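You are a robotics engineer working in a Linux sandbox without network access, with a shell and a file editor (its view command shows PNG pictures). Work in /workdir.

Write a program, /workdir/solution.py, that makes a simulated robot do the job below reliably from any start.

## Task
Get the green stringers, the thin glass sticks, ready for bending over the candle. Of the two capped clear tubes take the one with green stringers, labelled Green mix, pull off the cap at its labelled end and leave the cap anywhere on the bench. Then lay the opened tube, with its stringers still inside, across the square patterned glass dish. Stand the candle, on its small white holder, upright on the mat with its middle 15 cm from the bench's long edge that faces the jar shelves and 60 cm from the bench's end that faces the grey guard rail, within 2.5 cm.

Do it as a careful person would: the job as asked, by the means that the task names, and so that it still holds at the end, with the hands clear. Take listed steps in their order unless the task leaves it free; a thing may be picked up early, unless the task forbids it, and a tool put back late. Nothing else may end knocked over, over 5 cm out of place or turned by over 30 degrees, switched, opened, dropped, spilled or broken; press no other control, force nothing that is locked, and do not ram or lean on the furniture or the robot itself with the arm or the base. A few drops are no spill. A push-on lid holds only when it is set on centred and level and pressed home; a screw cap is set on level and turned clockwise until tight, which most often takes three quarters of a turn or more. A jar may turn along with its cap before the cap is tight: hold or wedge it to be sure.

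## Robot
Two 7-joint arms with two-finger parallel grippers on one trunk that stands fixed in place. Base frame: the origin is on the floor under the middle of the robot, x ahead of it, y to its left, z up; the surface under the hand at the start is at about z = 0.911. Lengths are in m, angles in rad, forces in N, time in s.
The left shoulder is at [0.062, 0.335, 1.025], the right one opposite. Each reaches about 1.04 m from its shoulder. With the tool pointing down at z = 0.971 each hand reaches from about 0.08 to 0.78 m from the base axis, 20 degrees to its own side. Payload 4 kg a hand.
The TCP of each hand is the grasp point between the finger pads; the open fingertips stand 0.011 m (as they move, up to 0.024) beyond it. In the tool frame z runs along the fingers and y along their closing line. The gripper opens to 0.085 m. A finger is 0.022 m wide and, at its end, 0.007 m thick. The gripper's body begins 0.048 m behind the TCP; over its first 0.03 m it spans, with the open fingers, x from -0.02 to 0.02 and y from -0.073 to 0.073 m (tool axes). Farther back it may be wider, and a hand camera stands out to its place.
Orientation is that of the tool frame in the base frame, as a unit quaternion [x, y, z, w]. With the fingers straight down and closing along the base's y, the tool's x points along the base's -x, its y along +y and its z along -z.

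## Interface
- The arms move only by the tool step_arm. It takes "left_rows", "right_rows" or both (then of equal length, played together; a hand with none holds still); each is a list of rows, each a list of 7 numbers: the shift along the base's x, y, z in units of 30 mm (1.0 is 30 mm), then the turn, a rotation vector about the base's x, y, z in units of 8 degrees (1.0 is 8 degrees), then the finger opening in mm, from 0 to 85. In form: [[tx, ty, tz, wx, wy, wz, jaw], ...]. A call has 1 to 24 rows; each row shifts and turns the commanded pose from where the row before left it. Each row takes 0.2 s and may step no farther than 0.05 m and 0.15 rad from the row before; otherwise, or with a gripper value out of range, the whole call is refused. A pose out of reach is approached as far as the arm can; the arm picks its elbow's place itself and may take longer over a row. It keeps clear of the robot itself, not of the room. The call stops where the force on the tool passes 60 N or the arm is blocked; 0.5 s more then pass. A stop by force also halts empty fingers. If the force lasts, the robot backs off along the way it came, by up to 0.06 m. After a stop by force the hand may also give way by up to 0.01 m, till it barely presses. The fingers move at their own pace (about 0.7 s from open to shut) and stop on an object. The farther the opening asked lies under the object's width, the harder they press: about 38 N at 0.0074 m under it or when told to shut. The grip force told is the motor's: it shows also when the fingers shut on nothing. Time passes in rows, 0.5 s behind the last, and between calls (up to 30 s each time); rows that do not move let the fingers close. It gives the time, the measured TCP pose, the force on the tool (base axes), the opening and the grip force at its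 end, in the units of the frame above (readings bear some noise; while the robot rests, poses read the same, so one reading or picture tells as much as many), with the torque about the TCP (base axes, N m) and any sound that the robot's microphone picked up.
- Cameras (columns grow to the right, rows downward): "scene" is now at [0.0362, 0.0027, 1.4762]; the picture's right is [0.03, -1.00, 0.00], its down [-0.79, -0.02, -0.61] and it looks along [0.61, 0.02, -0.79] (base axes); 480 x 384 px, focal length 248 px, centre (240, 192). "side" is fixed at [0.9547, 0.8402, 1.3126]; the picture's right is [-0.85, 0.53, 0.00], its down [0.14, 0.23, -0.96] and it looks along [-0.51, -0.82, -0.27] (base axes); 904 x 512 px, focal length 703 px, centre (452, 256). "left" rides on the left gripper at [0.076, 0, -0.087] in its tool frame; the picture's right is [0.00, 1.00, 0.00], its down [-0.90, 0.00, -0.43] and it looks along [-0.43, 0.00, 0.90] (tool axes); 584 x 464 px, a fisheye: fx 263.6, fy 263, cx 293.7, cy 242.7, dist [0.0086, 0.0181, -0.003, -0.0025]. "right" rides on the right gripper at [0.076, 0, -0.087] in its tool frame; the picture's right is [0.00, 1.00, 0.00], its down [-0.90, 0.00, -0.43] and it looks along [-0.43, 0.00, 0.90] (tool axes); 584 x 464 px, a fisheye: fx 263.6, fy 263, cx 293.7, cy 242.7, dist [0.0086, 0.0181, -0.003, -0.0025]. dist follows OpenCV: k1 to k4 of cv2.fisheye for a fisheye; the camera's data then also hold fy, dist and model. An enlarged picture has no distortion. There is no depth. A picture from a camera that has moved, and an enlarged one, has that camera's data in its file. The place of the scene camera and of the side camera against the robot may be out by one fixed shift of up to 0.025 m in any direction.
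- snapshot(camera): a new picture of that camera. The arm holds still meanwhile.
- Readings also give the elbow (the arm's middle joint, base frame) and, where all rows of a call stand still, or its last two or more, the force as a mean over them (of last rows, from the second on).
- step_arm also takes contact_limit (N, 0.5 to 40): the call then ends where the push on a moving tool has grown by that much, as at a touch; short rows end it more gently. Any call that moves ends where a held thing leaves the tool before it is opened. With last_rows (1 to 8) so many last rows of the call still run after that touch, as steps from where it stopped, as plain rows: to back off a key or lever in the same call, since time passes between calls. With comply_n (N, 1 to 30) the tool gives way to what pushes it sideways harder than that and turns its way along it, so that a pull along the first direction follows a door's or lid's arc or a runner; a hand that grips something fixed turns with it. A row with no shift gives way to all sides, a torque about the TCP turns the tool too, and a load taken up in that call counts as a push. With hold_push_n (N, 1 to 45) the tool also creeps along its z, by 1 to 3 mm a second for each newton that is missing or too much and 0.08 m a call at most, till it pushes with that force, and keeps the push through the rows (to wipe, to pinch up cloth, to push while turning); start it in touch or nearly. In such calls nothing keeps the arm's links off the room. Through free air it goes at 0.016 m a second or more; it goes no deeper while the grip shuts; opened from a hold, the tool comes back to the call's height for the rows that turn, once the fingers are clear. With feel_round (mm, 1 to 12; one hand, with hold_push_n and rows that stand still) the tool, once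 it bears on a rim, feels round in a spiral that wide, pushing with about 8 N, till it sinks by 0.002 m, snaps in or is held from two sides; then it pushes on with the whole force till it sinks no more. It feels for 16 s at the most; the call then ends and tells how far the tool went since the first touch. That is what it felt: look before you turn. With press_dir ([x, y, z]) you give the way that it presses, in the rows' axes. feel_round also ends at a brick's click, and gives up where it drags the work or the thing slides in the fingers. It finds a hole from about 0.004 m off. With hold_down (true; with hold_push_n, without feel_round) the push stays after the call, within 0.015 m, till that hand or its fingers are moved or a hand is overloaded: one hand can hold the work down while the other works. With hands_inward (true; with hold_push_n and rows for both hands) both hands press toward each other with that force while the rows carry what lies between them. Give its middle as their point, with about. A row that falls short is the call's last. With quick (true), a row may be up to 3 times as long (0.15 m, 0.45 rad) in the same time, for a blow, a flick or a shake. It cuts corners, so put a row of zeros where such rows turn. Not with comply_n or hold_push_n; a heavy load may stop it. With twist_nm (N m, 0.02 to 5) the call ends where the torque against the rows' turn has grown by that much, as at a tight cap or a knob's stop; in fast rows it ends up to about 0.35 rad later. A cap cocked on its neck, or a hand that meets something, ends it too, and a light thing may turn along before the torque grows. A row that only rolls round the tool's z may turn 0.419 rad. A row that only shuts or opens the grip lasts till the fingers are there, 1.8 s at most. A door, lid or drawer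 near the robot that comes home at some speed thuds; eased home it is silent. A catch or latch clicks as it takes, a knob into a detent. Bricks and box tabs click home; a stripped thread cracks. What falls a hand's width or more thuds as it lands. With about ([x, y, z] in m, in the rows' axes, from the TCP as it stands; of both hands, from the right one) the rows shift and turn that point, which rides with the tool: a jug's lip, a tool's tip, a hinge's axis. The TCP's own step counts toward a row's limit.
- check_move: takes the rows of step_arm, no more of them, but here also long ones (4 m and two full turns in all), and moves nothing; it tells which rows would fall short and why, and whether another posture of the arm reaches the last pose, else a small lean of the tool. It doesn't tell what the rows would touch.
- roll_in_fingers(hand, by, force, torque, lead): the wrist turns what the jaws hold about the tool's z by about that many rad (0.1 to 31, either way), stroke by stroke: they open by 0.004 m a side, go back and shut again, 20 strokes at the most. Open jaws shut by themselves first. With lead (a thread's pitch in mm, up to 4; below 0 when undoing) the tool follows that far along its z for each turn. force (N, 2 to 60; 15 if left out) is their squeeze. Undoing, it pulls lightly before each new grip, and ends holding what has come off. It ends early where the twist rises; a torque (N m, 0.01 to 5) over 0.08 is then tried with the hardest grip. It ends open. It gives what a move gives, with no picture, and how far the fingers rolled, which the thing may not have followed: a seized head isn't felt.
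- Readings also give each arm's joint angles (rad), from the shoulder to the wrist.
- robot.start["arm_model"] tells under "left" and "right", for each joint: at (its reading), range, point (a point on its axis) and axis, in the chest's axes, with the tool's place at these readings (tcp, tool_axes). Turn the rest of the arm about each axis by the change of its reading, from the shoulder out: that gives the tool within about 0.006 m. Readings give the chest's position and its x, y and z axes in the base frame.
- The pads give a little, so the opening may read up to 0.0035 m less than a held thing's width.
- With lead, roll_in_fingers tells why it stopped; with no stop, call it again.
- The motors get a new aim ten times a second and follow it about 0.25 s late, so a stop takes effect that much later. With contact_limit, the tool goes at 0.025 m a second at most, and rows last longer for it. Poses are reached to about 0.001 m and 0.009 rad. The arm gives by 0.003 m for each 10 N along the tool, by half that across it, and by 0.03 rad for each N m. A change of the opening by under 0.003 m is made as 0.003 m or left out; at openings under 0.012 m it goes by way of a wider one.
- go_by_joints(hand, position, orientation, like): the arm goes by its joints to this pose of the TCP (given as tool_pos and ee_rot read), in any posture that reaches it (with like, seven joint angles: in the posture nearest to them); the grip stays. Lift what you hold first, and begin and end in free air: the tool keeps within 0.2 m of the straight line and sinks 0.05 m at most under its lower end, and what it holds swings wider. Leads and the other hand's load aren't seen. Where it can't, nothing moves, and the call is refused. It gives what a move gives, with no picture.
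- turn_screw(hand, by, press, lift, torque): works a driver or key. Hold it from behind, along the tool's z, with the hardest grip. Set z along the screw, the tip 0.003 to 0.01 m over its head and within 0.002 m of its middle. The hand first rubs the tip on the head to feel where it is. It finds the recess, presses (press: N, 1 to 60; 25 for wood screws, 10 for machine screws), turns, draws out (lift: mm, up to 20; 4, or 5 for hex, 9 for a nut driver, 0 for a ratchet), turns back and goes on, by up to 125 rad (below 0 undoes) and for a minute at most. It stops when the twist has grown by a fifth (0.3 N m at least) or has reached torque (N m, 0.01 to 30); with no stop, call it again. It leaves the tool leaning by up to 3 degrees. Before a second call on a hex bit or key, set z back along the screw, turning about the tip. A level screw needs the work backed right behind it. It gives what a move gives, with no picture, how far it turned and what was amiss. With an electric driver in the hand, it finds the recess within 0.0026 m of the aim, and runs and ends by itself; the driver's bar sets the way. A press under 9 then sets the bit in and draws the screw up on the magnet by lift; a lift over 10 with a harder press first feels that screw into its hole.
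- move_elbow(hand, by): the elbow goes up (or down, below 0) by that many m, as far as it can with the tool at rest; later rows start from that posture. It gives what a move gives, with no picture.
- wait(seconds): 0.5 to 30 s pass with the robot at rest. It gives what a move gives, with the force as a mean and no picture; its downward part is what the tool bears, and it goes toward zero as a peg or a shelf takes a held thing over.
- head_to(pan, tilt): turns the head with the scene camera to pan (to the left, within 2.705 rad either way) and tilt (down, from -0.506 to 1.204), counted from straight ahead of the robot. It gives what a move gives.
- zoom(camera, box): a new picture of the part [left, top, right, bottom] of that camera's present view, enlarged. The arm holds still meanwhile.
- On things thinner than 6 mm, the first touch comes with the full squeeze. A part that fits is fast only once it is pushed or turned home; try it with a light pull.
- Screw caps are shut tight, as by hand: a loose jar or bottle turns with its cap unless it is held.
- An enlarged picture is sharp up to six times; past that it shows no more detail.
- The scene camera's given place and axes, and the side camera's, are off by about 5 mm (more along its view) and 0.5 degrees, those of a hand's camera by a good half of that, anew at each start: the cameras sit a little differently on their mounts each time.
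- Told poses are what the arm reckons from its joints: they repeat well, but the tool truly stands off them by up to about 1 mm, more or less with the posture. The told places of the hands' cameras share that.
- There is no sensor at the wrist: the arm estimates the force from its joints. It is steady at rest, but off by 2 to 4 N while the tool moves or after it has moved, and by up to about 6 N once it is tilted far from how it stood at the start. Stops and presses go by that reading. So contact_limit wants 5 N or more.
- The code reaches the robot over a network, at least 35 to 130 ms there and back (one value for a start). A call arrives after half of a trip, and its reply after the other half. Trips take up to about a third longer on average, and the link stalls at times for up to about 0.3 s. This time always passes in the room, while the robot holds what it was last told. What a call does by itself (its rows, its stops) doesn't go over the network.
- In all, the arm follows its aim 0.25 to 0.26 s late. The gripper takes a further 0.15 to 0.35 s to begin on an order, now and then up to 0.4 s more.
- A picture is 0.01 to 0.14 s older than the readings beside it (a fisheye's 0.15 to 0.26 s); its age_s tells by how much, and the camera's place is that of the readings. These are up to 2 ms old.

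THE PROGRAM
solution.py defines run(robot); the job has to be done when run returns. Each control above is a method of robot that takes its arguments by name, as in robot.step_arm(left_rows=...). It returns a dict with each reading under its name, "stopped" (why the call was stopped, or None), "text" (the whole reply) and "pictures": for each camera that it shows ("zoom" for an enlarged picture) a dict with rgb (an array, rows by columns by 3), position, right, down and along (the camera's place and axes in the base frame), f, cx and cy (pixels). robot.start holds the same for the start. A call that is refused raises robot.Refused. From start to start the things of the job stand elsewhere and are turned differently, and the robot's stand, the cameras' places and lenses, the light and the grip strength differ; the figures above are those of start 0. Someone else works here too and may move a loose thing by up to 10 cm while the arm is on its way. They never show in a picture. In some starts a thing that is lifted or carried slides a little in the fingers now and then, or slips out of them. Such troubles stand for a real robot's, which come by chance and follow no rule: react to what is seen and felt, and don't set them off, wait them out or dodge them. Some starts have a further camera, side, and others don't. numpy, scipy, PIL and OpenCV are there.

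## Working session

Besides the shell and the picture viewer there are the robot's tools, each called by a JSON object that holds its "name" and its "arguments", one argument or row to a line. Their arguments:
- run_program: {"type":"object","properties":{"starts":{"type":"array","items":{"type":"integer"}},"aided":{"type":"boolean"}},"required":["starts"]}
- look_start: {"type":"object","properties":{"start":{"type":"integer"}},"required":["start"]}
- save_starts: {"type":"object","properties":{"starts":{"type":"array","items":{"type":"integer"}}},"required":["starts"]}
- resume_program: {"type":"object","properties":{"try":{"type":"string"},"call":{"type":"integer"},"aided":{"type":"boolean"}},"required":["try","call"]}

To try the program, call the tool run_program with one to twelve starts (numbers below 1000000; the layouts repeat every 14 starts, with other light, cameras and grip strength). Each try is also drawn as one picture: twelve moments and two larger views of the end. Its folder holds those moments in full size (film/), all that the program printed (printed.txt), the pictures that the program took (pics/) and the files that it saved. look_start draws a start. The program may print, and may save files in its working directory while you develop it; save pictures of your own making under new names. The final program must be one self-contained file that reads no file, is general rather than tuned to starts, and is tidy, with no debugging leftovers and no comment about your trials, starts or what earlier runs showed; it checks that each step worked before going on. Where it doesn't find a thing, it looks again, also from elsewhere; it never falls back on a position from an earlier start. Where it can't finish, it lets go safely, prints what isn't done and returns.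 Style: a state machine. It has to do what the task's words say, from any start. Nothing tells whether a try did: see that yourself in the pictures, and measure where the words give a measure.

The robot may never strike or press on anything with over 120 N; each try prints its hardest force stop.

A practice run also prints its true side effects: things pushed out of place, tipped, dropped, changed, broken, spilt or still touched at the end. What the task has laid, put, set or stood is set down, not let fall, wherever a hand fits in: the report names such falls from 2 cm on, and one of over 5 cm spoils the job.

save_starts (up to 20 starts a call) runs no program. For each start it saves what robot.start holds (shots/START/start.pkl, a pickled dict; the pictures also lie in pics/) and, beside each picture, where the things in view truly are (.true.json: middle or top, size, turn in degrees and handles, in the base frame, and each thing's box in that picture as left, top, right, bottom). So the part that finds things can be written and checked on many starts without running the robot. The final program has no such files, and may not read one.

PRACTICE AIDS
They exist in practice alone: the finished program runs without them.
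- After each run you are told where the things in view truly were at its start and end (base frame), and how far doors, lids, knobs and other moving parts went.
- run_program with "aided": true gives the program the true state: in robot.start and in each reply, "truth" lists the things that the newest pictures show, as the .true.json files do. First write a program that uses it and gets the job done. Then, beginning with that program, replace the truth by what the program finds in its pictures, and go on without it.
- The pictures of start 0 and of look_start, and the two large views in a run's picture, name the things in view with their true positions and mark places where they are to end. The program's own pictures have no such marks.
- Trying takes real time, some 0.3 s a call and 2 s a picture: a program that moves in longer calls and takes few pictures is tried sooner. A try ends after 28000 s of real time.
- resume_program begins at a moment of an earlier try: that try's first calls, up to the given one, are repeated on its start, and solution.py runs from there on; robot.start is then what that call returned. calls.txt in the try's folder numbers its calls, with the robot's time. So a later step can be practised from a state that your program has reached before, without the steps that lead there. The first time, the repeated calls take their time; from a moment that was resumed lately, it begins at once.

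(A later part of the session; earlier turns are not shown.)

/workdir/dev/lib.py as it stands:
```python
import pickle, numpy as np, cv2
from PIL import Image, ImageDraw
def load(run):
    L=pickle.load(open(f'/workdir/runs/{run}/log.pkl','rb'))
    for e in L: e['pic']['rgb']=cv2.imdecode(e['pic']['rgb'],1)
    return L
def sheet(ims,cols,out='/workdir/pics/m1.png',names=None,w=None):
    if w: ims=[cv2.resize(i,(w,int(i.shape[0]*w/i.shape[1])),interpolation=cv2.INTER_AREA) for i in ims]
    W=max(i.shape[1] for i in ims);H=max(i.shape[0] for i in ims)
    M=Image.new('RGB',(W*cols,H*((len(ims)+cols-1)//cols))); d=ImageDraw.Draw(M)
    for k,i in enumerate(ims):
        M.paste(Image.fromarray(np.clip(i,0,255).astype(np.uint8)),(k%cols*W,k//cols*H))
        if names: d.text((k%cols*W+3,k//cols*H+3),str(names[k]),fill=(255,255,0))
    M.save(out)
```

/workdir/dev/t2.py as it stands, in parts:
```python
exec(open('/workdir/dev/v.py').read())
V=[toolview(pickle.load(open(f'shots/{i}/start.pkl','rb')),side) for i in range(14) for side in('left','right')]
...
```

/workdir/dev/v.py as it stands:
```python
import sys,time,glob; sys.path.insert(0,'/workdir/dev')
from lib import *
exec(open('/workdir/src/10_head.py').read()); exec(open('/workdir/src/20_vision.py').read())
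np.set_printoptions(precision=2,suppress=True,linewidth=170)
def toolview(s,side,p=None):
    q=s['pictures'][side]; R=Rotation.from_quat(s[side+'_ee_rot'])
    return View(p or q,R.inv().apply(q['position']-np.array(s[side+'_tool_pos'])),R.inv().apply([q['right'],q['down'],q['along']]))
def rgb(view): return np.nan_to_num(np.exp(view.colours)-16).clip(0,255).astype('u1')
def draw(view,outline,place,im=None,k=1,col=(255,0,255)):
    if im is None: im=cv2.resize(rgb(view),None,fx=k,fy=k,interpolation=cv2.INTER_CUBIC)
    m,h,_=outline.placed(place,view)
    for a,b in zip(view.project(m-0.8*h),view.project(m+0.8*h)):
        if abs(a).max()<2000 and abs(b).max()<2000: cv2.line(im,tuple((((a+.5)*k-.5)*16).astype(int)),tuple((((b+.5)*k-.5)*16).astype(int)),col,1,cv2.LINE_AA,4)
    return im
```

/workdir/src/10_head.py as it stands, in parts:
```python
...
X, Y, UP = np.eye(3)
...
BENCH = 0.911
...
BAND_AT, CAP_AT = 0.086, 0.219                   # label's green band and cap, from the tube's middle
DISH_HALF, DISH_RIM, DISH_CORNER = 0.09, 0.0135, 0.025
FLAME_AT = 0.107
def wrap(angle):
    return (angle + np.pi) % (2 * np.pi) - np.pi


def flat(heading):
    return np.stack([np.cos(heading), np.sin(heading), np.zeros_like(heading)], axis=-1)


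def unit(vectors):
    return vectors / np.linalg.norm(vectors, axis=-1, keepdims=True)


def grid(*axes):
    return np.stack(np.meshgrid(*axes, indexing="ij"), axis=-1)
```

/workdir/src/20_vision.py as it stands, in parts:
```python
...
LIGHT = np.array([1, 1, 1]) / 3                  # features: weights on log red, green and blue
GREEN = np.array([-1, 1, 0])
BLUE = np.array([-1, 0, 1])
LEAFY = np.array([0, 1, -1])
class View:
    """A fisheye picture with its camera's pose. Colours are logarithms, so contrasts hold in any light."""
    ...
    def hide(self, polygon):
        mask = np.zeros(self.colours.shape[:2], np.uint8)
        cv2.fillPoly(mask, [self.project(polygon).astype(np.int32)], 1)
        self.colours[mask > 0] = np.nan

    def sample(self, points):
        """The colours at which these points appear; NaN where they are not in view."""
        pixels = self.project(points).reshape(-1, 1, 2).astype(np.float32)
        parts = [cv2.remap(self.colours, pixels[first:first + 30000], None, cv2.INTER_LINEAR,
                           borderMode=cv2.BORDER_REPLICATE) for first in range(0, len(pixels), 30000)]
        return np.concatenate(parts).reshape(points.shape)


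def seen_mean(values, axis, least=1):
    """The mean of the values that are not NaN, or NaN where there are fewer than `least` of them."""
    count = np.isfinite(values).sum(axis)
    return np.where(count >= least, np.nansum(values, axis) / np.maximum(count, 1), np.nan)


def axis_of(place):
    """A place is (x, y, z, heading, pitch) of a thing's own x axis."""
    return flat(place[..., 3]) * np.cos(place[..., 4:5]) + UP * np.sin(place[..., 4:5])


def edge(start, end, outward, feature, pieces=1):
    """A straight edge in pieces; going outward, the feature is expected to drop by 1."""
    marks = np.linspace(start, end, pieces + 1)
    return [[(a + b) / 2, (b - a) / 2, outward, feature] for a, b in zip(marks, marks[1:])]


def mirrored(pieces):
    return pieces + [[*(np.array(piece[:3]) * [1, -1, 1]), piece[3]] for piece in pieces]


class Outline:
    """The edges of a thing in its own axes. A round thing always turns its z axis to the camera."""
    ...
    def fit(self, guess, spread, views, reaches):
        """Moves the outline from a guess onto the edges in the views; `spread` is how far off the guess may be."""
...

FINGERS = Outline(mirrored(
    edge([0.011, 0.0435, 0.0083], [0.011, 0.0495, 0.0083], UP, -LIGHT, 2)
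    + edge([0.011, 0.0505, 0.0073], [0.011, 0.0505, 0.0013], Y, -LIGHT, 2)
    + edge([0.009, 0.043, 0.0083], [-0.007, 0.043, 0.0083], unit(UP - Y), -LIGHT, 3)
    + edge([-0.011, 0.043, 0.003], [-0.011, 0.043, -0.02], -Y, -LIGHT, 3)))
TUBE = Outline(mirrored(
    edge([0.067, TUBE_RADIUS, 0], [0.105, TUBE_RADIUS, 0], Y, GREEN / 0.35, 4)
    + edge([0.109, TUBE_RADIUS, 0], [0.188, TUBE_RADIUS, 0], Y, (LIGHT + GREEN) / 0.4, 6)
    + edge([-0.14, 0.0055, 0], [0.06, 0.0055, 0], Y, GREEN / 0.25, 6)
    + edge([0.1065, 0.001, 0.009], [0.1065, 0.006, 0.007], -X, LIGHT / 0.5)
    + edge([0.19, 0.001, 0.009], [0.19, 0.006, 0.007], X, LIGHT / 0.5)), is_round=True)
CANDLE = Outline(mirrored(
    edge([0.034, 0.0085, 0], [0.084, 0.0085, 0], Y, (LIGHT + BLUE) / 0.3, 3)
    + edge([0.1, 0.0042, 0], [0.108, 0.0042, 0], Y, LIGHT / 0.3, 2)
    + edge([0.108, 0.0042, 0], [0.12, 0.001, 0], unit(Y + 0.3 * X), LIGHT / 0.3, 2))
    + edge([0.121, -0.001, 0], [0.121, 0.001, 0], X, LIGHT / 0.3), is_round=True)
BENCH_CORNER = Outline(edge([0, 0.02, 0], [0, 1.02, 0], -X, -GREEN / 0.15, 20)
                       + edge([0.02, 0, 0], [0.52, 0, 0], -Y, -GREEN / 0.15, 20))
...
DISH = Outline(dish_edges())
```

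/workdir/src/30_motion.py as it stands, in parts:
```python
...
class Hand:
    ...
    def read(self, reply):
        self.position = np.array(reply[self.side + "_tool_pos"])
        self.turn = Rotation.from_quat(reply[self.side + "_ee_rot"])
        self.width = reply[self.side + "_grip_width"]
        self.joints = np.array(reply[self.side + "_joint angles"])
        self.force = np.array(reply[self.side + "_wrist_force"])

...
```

```bash
cd /workdir && python3 - <<'E'
s=open('src/20_vision.py').read()
a=s.index('FINGERS = Outline'); b=s.index('TUBE = Outline')
s=s[:a]+'''FINGERS = Outline(mirrored(
    edge([0.011, 0.042, 0.0077], [0.011, 0.0484, 0.0077], UP, -LIGHT, 3)
    + edge([0.011, 0.0494, 0.0067], [0.011, 0.0494, 0.0007], Y, -LIGHT, 2)
    + edge([0.009, 0.0416, 0.0077], [-0.007, 0.0416, 0.0077], unit(UP - Y), -LIGHT, 3)
    + edge([-0.011, 0.0432, 0.003], [-0.011, 0.0432, -0.02], -Y, -LIGHT, 3)
    + edge([0.007, 0.0561, -0.005], [0.007, 0.0561, -0.022], Y, -LIGHT, 4)))
'''+s[b:]
s+='''

# ---------------------------------------------------------------- finding things

class Camera:
    """A hand's camera. Its seat on the gripper is corrected by where it sees the open fingers."""

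    def __init__(self, picture, position, turn):
        self.seat = turn.inv().apply(picture["position"] - position)
        self.axes = turn.inv().apply([picture["right"], picture["down"], picture["along"]])
        views = [View(picture, self.seat, self.axes)]
        shift = FINGERS.fit(np.zeros(5), [0.005, 0.005, 0.005, 0, 0], views, (0.008, 0.004, 0.002))
        if FINGERS.score(shift, views, 0.0015) > 0.6:
            self.seat = self.seat - shift[:3]

    def view(self, picture, position, turn, width):
        """The view from a tool pose, with the gripper itself blanked out."""
        view = View(picture, position + turn.apply(self.seat), turn.apply(self.axes))
        pad, tip = width / 2, 0.026 - 2 * width ** 2
        finger = np.array([[0.012, 0, -0.052], [0.012, max(pad - 0.012, 0), -0.05], [-0.012, pad - 0.001, -0.025],
                           [-0.012, pad - 0.001, tip], [0.012, pad - 0.001, tip], [0.012, pad + 0.01, tip],
                           [0.012, pad + 0.019, tip - 0.012], [0.016, pad + 0.03, tip - 0.035],
                           [0.02, 0.085, -0.04], [0.03, 0.085, -0.085], [0.045, 0, -0.09]])
        for side in (1, -1):
            view.hide(position + turn.apply(finger * [1, side, 1]))
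        return view


def places_at(spots, headings, pitch=0.0):
    """Every spot with every heading."""
    spots = spots.reshape(-1, 3)
    return np.column_stack([np.repeat(spots, len(headings), axis=0), np.tile(headings, len(spots)),
                            np.full(len(spots) * len(headings), pitch)])


def spots_around(middle, reach, step, height):
    """A grid of spots at a height."""
    return grid(*(np.arange(m - r, m + r, step) for m, r in zip(middle[:2], reach)), [height])[:, :, 0]


def standing_out(views, spots, feature, size, count):
    """The spots where a feature rises most over its surroundings, `size` spots wide, in any view."""
    rises = []
    for view in views:
        values = view.sample(spots) @ feature
        if np.isfinite(values).any():
            values = np.where(np.isfinite(values), values, np.nanmedian(values))
            rises.append(ndimage.uniform_filter(values, 2) - ndimage.uniform_filter(values, size))
    order = np.argsort(-np.max(rises, axis=0), axis=None) if rises else np.arange(1)
    return spots.reshape(-1, 3)[order[:count]]


def find_corner(views):
    """The bench's near right corner, with the heading of its right end."""
    spots = spots_around([0.3, -0.6], [0.2, 0.3], 0.012, BENCH)
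    places = places_at(spots, radians(np.arange(-12, 13, 2)))
    guess = places[BENCH_CORNER.score(places, views, 0.012).argmax()]
    corner = BENCH_CORNER.fit(guess, [0.02, 0.02, 0, 0.05, 0], views, (0.02, 0.012, 0.008))
    return corner if BENCH_CORNER.score(corner, views, 0.005) > 0.5 else None


def find_dish(views, middle, reach):
    spots = spots_around(middle, reach, 0.012, BENCH)
    places = places_at(standing_out(views, spots + DISH_RIM * UP, BLUE, 30, 600) - DISH_RIM * UP,
                       radians(np.arange(-45, 45, 7.5)))
    guess = places[DISH.score(places, views, 0.016).argmax()]
    dish = DISH.fit(guess, [0.02, 0.02, 0, 0.1, 0], views, (0.02, 0.012, 0.006))
    return dish if DISH.score(dish, views, 0.004) > 0.5 else None


def find_candle(views, middle, reach, least):
    """The foot of the upright candle, if at least so many views show it there."""
    flames = standing_out(views, spots_around(middle, reach, 0.002, BENCH + FLAME_AT), LIGHT, 11, 2500)
    places = places_at(flames - FLAME_AT * UP, [0.0], np.pi / 2)
    guess = places[CANDLE.score(places, views, 0.004, least).argmax()]
    candle = CANDLE.fit(guess, [0.01, 0.01, 0.001, 0, 0], views, (0.006, 0.004))
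    return candle[:3] if CANDLE.score(candle, views, 0.003, least) > 0.5 else None


def fit_tube(guess, views, rise=0.005):
    """The tube's place near a guess, and how well the views bear it out; `rise` is the doubt in its height."""
    tube = TUBE.fit(guess, [0.01, 0.01, rise, 0.05, 5 * rise], views, (0.008, 0.005, 0.003))
    return tube, min(TUBE.score(tube, [view], 0.003) for view in views)


def holds_green(tube, view):
    """Whether the stringers in a tube are greener than its label's band, which is bluish green."""
    spine = tube[:3] + np.linspace(-0.12, 0.055, 36)[:, None] * axis_of(tube)
    band = tube[:3] + np.linspace(0.07, 0.102, 9)[:, None] * axis_of(tube)
    across = np.linspace(-0.004, 0.004, 5)[:, None, None] * unit(np.cross(view.position - tube[:3], axis_of(tube)))
    inside, label = (seen_mean(view.sample(points + across) @ LEAFY, None) for points in (spine, band))
    return inside - label


def find_tubes(view, middle, reach):
    """The labelled tubes in a view, the clearest first."""
    bands = standing_out([view], spots_around(middle, reach, 0.004, BENCH + 0.012), GREEN, 15, 300)
    places = places_at(bands, radians(np.arange(-180, 180, 4)))
    places[:, :3] -= BAND_AT * axis_of(places)
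    scores, tubes = TUBE.score(places, [view], 0.006), []
    for _ in range(4):
        guess = places[scores.argmax()]
        band = guess[:3] + BAND_AT * axis_of(guess)
        off = places[:, :3] + BAND_AT * axis_of(places) - band
        scores[(abs(off @ axis_of(guess)) < 0.05) & (abs(off @ flat(guess[3] + np.pi / 2)) < 0.014)] = -1
        tube, score = fit_tube(guess, [view], 0.002)
        if score > 0.:
            tubes.append((tube, score))
    return tubes
'''
open('src/20_vision.py','w').write(s)
s=open('dev/v.py').read()
s+='''
def cams(n):
    s=pickle.load(open(f'/workdir/shots/{n}/start.pkl','rb')); out={}
    for side in('left','right'):
        R=Rotation.from_quat(s[side+'_ee_rot']); o=np.array(s[side+'_tool_pos']); p=s['pictures'][side]
        out[side]=(Camera(p,o,R),R.inv().apply(p['position']-o))
    return out
def views(run):
    C=cams(run.split('start')[1]); L=[e for e in load(run) if e['tag']!='fingers']
    for e in L:
        c,seat=C[e['side']]; p=e['pic']
        R=Rotation.from_matrix(np.array([p['right'],p['down'],p['along']]).T@c.axes)
        e['view']=c.view(p,p['position']-R.apply(seat),R,e['width'])
    return L
RUNS=['009_start2']+[f'010_start{i}' for i in (1,3,4,5,6,7)]
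def true(L,name,k=0):
    return [t for e in L[k:] for t in e['truth'] if t['name']==name][0]
'''
open('dev/v.py','w').write(s)
E
cat > dev/t3.py <<'E'
exec(open('/workdir/dev/v.py').read())
for run in RUNS:
    L=views(run); V=[e['view'] for e in L[:4]]
    mat=np.array(true(L,'mesh mat')['top']); t=time.time()
    c=find_corner(V); t1=time.time(); print(run,'corner',None if c is None else ((c[:2]-mat[:2]+[0.27,0.59])*1000,np.degrees(c[3]).round(2),BENCH_CORNER.score(c,V,0.005).round(2)),round(t1-t,1))
    mid=[0.55,0];R=[0.3,0.57]
    d=find_dish(V,mid,R); T=true(L,'fused glass dish'); t2=time.time(); print('  dish',None if d is None else ((d[:2]-T['centre'][:2])*1000,np.degrees(wrap(4*(d[3]-radians(T['yaw'])))/4).round(1),DISH.score(d,V,0.004).round(2)),round(t2-t1,1))
    k=find_candle(V,mid,R,2); T=true(L,'kiln post'); t3=time.time(); print('  candle',None if k is None else ((k-[*T['centre'][:2],BENCH]-[0,0.002,0])*1000,[CANDLE.score(np.array([*k,0,np.pi/2]),[v],0.003).round(2) for v in V]),round(t3-t2,1))
    for i in (1,2,3,4,5):
        t=time.time(); v=L[i]['view']; ts=find_tubes(v,mid,R)
        print('  tubes',L[i]['tag'],[f"{(p[:3]-mat-[-0.042,-0.236,0.010])*1000} {np.degrees(p[3:])} s{s:.2f} g{holds_green(p,v):.2f}" if s>0.4 else round(float(s),2) for p,s in ts],round(time.time()-t,1))
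    if run==RUNS[2]:
        ims=[]
        for e in L[:4]:
            im=draw(e['view'],BENCH_CORNER,c); draw(e['view'],DISH,d,im); draw(e['view'],CANDLE,np.array([*k,0,np.pi/2]),im); ims.append(im)
        ims+=[rgb(L[i]['view']) for i in (7,10)]
        sheet(ims,3)
E
python3 dev/t3.py 2>&1 | sed 's/np.float64//g; s/array//g'
```

```text
009_start2 corner (([-7.39, 10.09]), (0.13), (0.89)) 1.1
  dish None 0.2
  candle (([-1.35,  2.41, -1.3 ]), [(0.51), (-1.0), (0.82), (0.69)]) 0.1
  tubes survey ['[-5.31  6.11  1.92] [-21.31  -0.02] s0.71 g0.03', '[ -3.85 -21.8    2.02] [-20.25  -0.  ] s0.43 g-0.10', '[-1.76 59.17  1.97] [-23.27   0.01] s0.41 g0.17', 0.35] 0.3
  tubes survey ['[-53.75  22.22   2.04] [157.69   0.07] s0.55 g-0.04', 0.3, '[364.02 512.56   1.72] [90.66 -0.  ] s0.44 g0.05', 0.37] 0.3
  tubes survey ['[  8.56 -25.9    1.77] [-20.43  -0.05] s0.78 g-0.21', '[-1.62  5.78  1.83] [-21.48  -0.03] s0.87 g-0.00', '[258.15 -61.35   1.98] [-23.89   0.  ] s0.45 g-0.01', 0.35] 0.4
  tubes tube_side ['[-2.89  2.09  1.23] [-21.73  -0.36] s0.93 g0.03', '[ -2.91 -25.32   1.67] [-20.6   0. ] s0.54 g-0.16', '[-45.44  23.32   1.93] [155.04  -0.02] s0.44 g0.05', 0.28] 0.3
  tubes tube_top ['[ 10.02 -31.09   1.03] [-20.98  -0.23] s0.77 g-0.21', '[0.15 0.28 0.66] [-21.77  -0.22] s0.91 g0.03', '[-48.82  24.9    2.02] [155.04  -0.02] s0.48 g0.06', 0.33] 0.3
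010_start1 corner (([-7.52,  4.51]), (0.12), (0.88)) 0.9
  dish None 0.2
  candle None 0.2
  tubes survey ['[-4.14 -0.11  1.87] [-21.29  -0.03] s0.71 g0.01', '[  6.27 -31.35   1.93] [-20.44  -0.02] s0.57 g-0.18', '[32.08 36.7   1.99] [-24.2  -0. ] s0.45 g0.18', 0.39] 0.3
  tubes survey ['[-49.83  24.74   2.09] [160.1   0. ] s0.57 g0.01', '[0.07 4.92 1.99] [-20.54   0.02] s0.68 g0.04', 0.34, 0.18] 0.3
  tubes survey ['[-3.69 -0.09  1.82] [-21.63  -0.05] s0.87 g0.00', '[  6.14 -31.26   1.79] [-20.66  -0.06] s0.79 g-0.20', 0.19, 0.35] 0.3
  tubes tube_side ['[-2.41  1.11  2.2 ] [-21.08  -0.09] s0.89 g0.04', '[-50.64  23.18   1.97] [155.85  -0.02] s0.46 g0.03', '[ -2.16 -25.12   2.08] [-20.27   0.03] s0.52 g-0.13', 0.28] 0.3
  tubes tube_top ['[  6.19 -31.16   1.37] [-20.25  -0.27] s0.79 g-0.21', '[-3.81 -0.31  1.18] [-21.24  -0.24] s0.90 g0.02', '[-50.84  22.84   1.96] [155.62  -0.01] s0.42 g0.06', '[179.86 -32.63   1.89] [-24.43   0.01] s0.40 g-0.03'] 0.3
010_start3 corner (([-6.8 ,  5.34]), (-0.14), (0.87)) 0.9
  dish (([ 3.27, -2.9 ]), (0.1), (0.72)) 0.2
  candle (([ 1.63, -0.61, -4.11]), [(0.79), (-1.0), (1.0), (0.79)]) 0.2
  tubes survey ['[-1.48 -1.16  1.76] [-21.39  -0.04] s0.81 g-0.00', '[  8.78 -32.41   1.88] [-20.61  -0.02] s0.71 g-0.19', '[77.64 15.79  1.96] [-24.47  -0.01] s0.49 g0.12', 0.34] 0.3
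  tubes survey ['[-11.53   4.89   2.09] [-21.73  -0.08] s0.62 g0.03', '[371.15 677.16   1.8 ] [-86.72   0.01] s0.42 g0.14', 0.22, 0.33] 0.3
  tubes survey ['[ 10.15 -32.74   2.02] [-20.51   0.01] s0.76 g-0.22', '[ 0.06 -1.76  1.96] [-21.37  -0.01] s0.84 g0.02', '[254.53 -66.55   2.  ] [-23.98   0.  ] s0.42 g-0.00', 0.32] 0.3
  tubes tube_side ['[ 0.67 -1.91  3.39] [-21.45   0.27] s0.93 g0.03', '[-49.22  21.7    1.95] [155.14  -0.02] s0.49 g0.05', 0.29, '[ -9.98 -26.5    1.94] [-20.42   0.04] s0.57 g-0.10'] 0.5
  tubes tube_top ['[ 11.   -34.11   2.11] [-20.62   0.14] s0.76 g-0.20', '[ 0.55 -2.7   2.24] [-21.44   0.14] s0.89 g0.01', '[-49.14  22.12   1.95] [155.26  -0.01] s0.47 g0.06', '[252.78 -66.22   3.74] [153.78   0.26] s0.45 g0.02'] 0.4
010_start4 corner (([-1.8 ,  1.13]), (0.41), (0.87)) 0.9
  dish (([ 1.7 , -0.61]), (0.5), (0.68)) 0.2
  candle (([ 1.05,  0.65, -7.64]), [(0.62), (-1.0), (1.0), (0.59)]) 0.2
  tubes survey ['[  6.38 -30.86   1.94] [-20.25  -0.01] s0.52 g-0.17', '[27.65 39.79  1.96] [-23.81   0.  ] s0.44 g0.17', '[-3.46 -0.01  1.81] [-20.83  -0.03] s0.63 g0.01', 0.35] 0.3
  tubes survey ['[-2.01  4.3   1.88] [-20.8   -0.03] s0.75 g0.04', '[-42.03  20.01   2.12] [160.64   0.03] s0.59 g0.01', 0.27, 0.36] 0.3
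  tubes survey ['[ 13.78 -33.59   1.97] [-20.21  -0.01] s0.78 g-0.21', '[ 3.54 -2.62  1.98] [-21.05   0.01] s0.84 g0.00', '[259.97 -67.26   1.99] [-24.15  -0.  ] s0.50 g0.02', 0.33] 0.3
  tubes tube_side ['[-7.7   5.22  2.35] [-21.27   0.08] s0.73 g0.03', '[-51.01  26.27   1.91] [155.63  -0.01] s0.49 g0.04', '[  2.37 -25.67   1.79] [-20.34  -0.02] s0.51 g-0.19', 0.29] 0.4
  tubes tube_top ['[ 11.58 -30.21   0.85] [-20.61  -0.25] s0.73 g-0.21', '[1.32 1.28 1.01] [-21.47  -0.18] s0.85 g0.01', 0.38, '[-54.85  22.64   1.89] [159.91  -0.01] s0.53 g0.01'] 0.5
010_start5 corner (([-5.05,  5.83]), (0.0), (0.9)) 0.9
  dish (([ 2.59, -1.26]), (0.7), (0.79)) 0.2
  candle (([ 3.47,  3.19, -0.78]), [(0.78), (-1.0), (1.0), (0.81)]) 0.1
  tubes survey ['[ 1.37 -0.02  1.72] [-21.8   -0.06] s0.82 g-0.00', '[ 11.38 -31.43   1.82] [-21.02  -0.04] s0.73 g-0.20', '[85.03 14.57  1.91] [-24.05   0.01] s0.45 g0.13', '[126.32  -5.35   1.72] [152.98  -0.08] s0.46 g-0.04'] 0.4
  tubes survey ['[-9.28  5.45  1.97] [159.17   0.07] s0.59 g-0.00', '[-7.89  1.86  1.92] [-20.51   0.02] s0.64 g0.03', 0.38, 0.28] 0.4
  tubes survey ['[2.11 0.77 1.87] [-21.7   -0.03] s0.91 g0.02', '[ 12.22 -30.94   1.89] [-20.72  -0.02] s0.77 g-0.22', 0.26, 0.2] 0.3
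  tubes tube_side ['[-5.37  2.13  2.69] [-21.26   0.13] s0.77 g0.04', '[  1.31 -28.91   1.79] [-20.23  -0.01] s0.56 g-0.16', '[-57.    26.38   1.9 ] [156.01  -0.01] s0.48 g0.04', 0.27] 0.3
  tubes tube_top ['[ 11.03 -32.53   1.38] [-20.52  -0.12] s0.76 g-0.20', '[ 0.66 -1.1   1.44] [-21.33  -0.05] s0.89 g0.01', '[-40.5   19.51   1.96] [155.47  -0.01] s0.45 g0.05', 0.36] 0.3
010_start6 corner (([-3.52,  7.5 ]), (-0.07), (0.84)) 1.0
  dish (([ 4.1 , 32.42]), (1.3), (0.64)) 0.2
  candle (([ 3.32,  7.24, -1.04]), [(0.92), (-1.0), (-1.0), (0.57)]) 0.2
  tubes survey ['[ 13.15 -30.58   1.78] [-20.77  -0.04] s0.71 g-0.19', '[3.13 0.68 1.7 ] [-21.55  -0.06] s0.81 g0.00', '[77.52 19.71  1.93] [-23.68   0.01] s0.45 g0.16', '[  77.97 -345.6     2.04] [-0.67  0.02] s0.41 g0.00'] 0.4
  tubes survey ['[-5.34  9.28  1.98] [158.84   0.07] s0.56 g-0.01', '[-11.21  11.31   2.12] [-21.99  -0.08] s0.62 g0.04', '[372.67 678.56   1.69] [-86.76   0.  ] s0.41 g0.15', 0.25] 0.4
  tubes survey ['[ 14.94 -30.06   1.9 ] [-20.5   -0.01] s0.77 g-0.22', '[4.74 1.26 1.76] [-21.38  -0.05] s0.85 g0.02', '[-12.51  11.88   2.03] [155.59   0.  ] s0.55 g-0.03', '[258.31 -62.75   1.99] [-23.9   0. ] s0.40 g-0.00'] 0.4
  tubes tube_side ['[0.79 2.07 2.11] [-21.78  -0.16] s0.92 g0.03', '[-49.27  25.68   1.97] [155.07  -0.02] s0.50 g0.03', '[  1.07 -25.32   1.82] [-20.75  -0.  ] s0.58 g-0.16', 0.29] 0.3
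  tubes tube_top ['[ 11.57 -30.67   1.37] [-20.94  -0.11] s0.76 g-0.19', '[1.61 0.61 1.38] [-21.76  -0.12] s0.89 g0.03', '[-40.91  22.55   1.94] [154.93  -0.01] s0.40 g0.06', 0.36] 0.4
010_start7 corner (([-7.94,  7.7 ]), (0.18), (0.84)) 0.9
  dish (([ 1.95, -0.52]), (1.9), (0.71)) 0.3
  candle (([-0.88,  3.08, -0.63]), [(0.87), (-1.0), (-1.0), (0.67)]) 0.2
  tubes survey ['[-4.69  3.08  1.47] [-20.86  -0.1 ] s0.79 g0.00', '[  5.74 -27.74   1.8 ] [-20.41  -0.04] s0.71 g-0.18', '[77.98 18.5   1.96] [-24.42  -0.01] s0.55 g0.10', '[236.95 -93.08   1.75] [157.45  -0.01] s0.45 gnan'] 0.4
  tubes survey ['[-1.91  1.9   2.17] [-21.63  -0.08] s0.78 g0.05', '[14.79 -4.33  1.96] [160.11   0.06] s0.52 g0.01', '[-55.9   23.62   2.14] [-21.98  -0.08] s0.52 g-0.02', '[366.22 675.94   1.79] [-86.54   0.02] s0.43 g0.15'] 0.4
  tubes survey ['[-2.51  2.52  1.55] [-21.05  -0.08] s0.91 g0.02', '[  7.7  -29.09   1.8 ] [-20.06  -0.03] s0.89 g-0.21', '[263.14 -66.77   1.74] [153.9   -0.02] s0.42 g0.01', '[81.78 17.58  1.95] [154.36   0.02] s0.48 g-0.10'] 0.3
  tubes tube_side ['[-0.41  0.48  2.99] [-21.58   0.14] s0.92 g0.03', '[-49.36  23.52   1.94] [155.17  -0.02] s0.41 g0.05', 0.3, '[  3.4  -28.16   2.17] [-20.91   0.01] s0.55 g-0.18'] 0.3
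  tubes tube_top ['[  9.21 -30.87   1.39] [-20.72  -0.09] s0.77 g-0.21', '[-0.7  0.4  1.3] [-21.57  -0.13] s0.88 g0.02', 0.39, '[ 274.54 -109.28    1.46] [158.14  -0.01] s0.70 g-0.01'] 0.4
```

View /workdir/pics/m1.png

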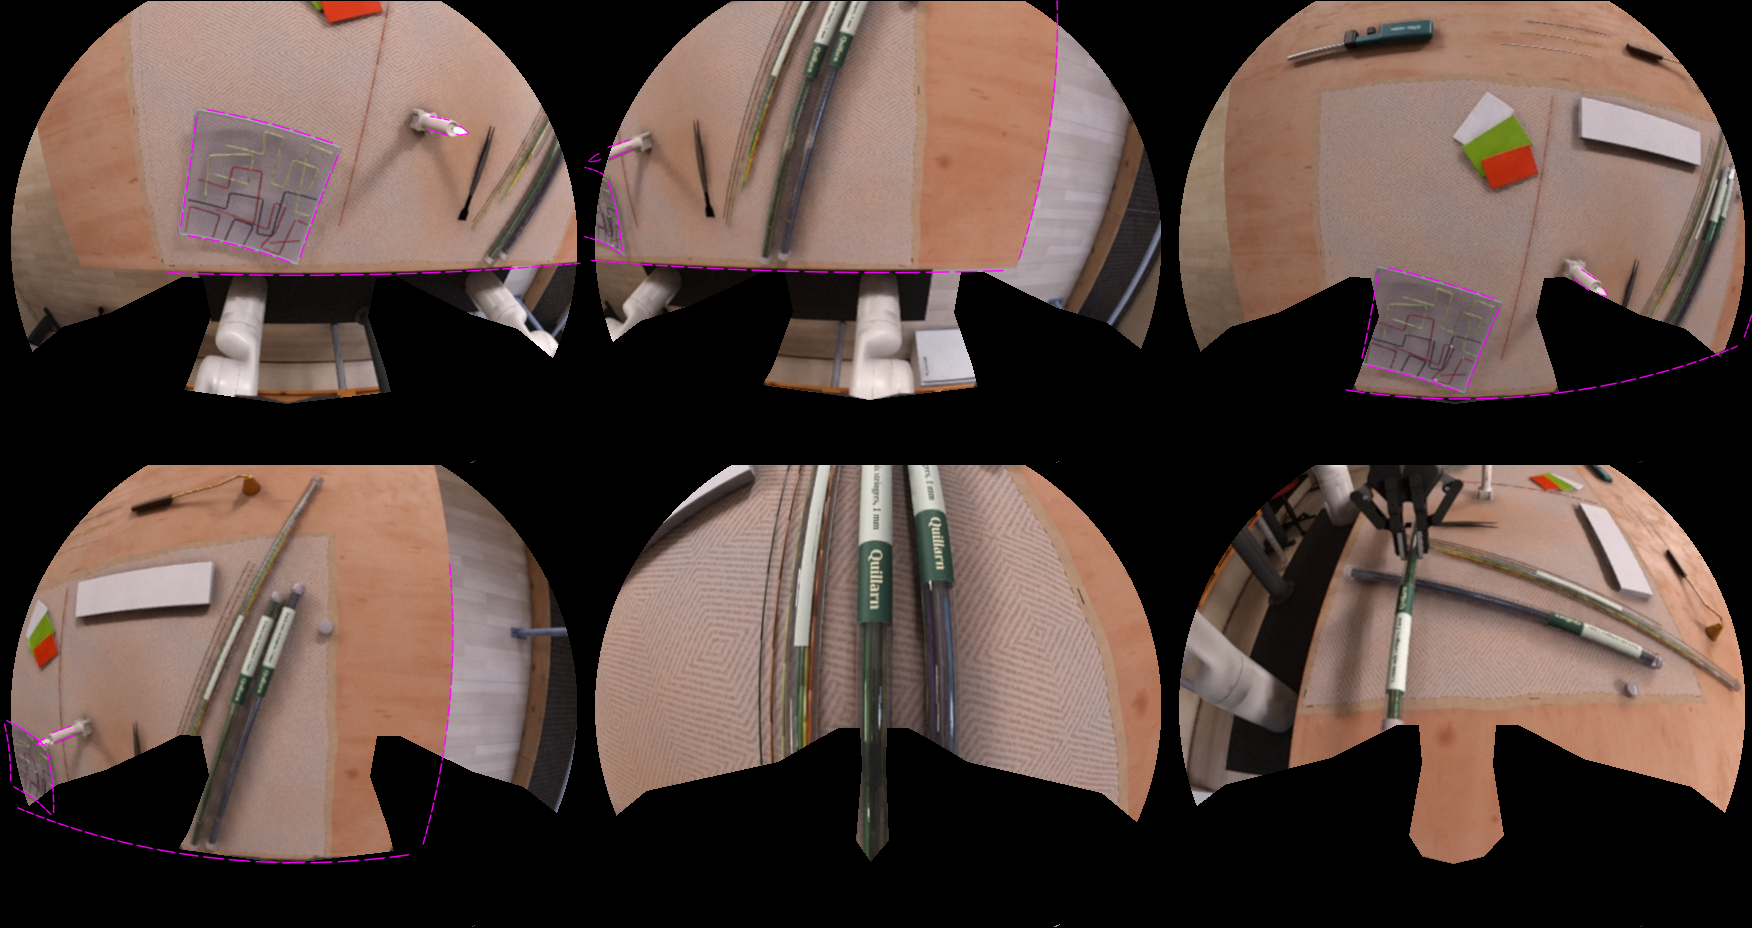

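```bash
cd /workdir && python3 - <<'E'
exec(open('/workdir/dev/v.py').read())
ims=[]
for run in ('009_start2','010_start1','010_start6'):
    L=views(run); T=true(L,'fused glass dish'); d=np.array([*T['centre'][:2],BENCH,radians(T['yaw']),0])
    for i in (0,2):
        v=L[i]['view']; P=spots_around(d,[0.16,0.16],0.001,BENCH+0.016)[::-1,::-1]; c=v.sample(P)
        ims.append(np.nan_to_num(np.exp(c)-16))
        f=c@BLUE; f=np.nan_to_num(f-np.nanmedian(f)); ims.append(np.repeat((100+500*f)[...,None],3,2))
    print(run,[DISH.score(d,[e['view']],0.004).round(2) for e in L[:4]],[DISH.score(d,[e['view']],0.016).round(2) for e in L[:4]])
sheet(ims,4)
E
```

```text
009_start2 [np.float64(0.92), np.float64(-1.0), np.float64(0.77), np.float64(0.54)] [np.float64(0.81), np.float64(-1.0), np.float64(0.86), np.float64(0.71)]
010_start1 [np.float64(0.82), np.float64(-1.0), np.float64(0.78), np.float64(0.22)] [np.float64(0.85), np.float64(-1.0), np.float64(0.84), np.float64(0.61)]
010_start6 [np.float64(0.54), np.float64(-1.0), np.float64(0.44), np.float64(0.4)] [np.float64(0.83), np.float64(-1.0), np.float64(0.86), np.float64(0.8)]
```

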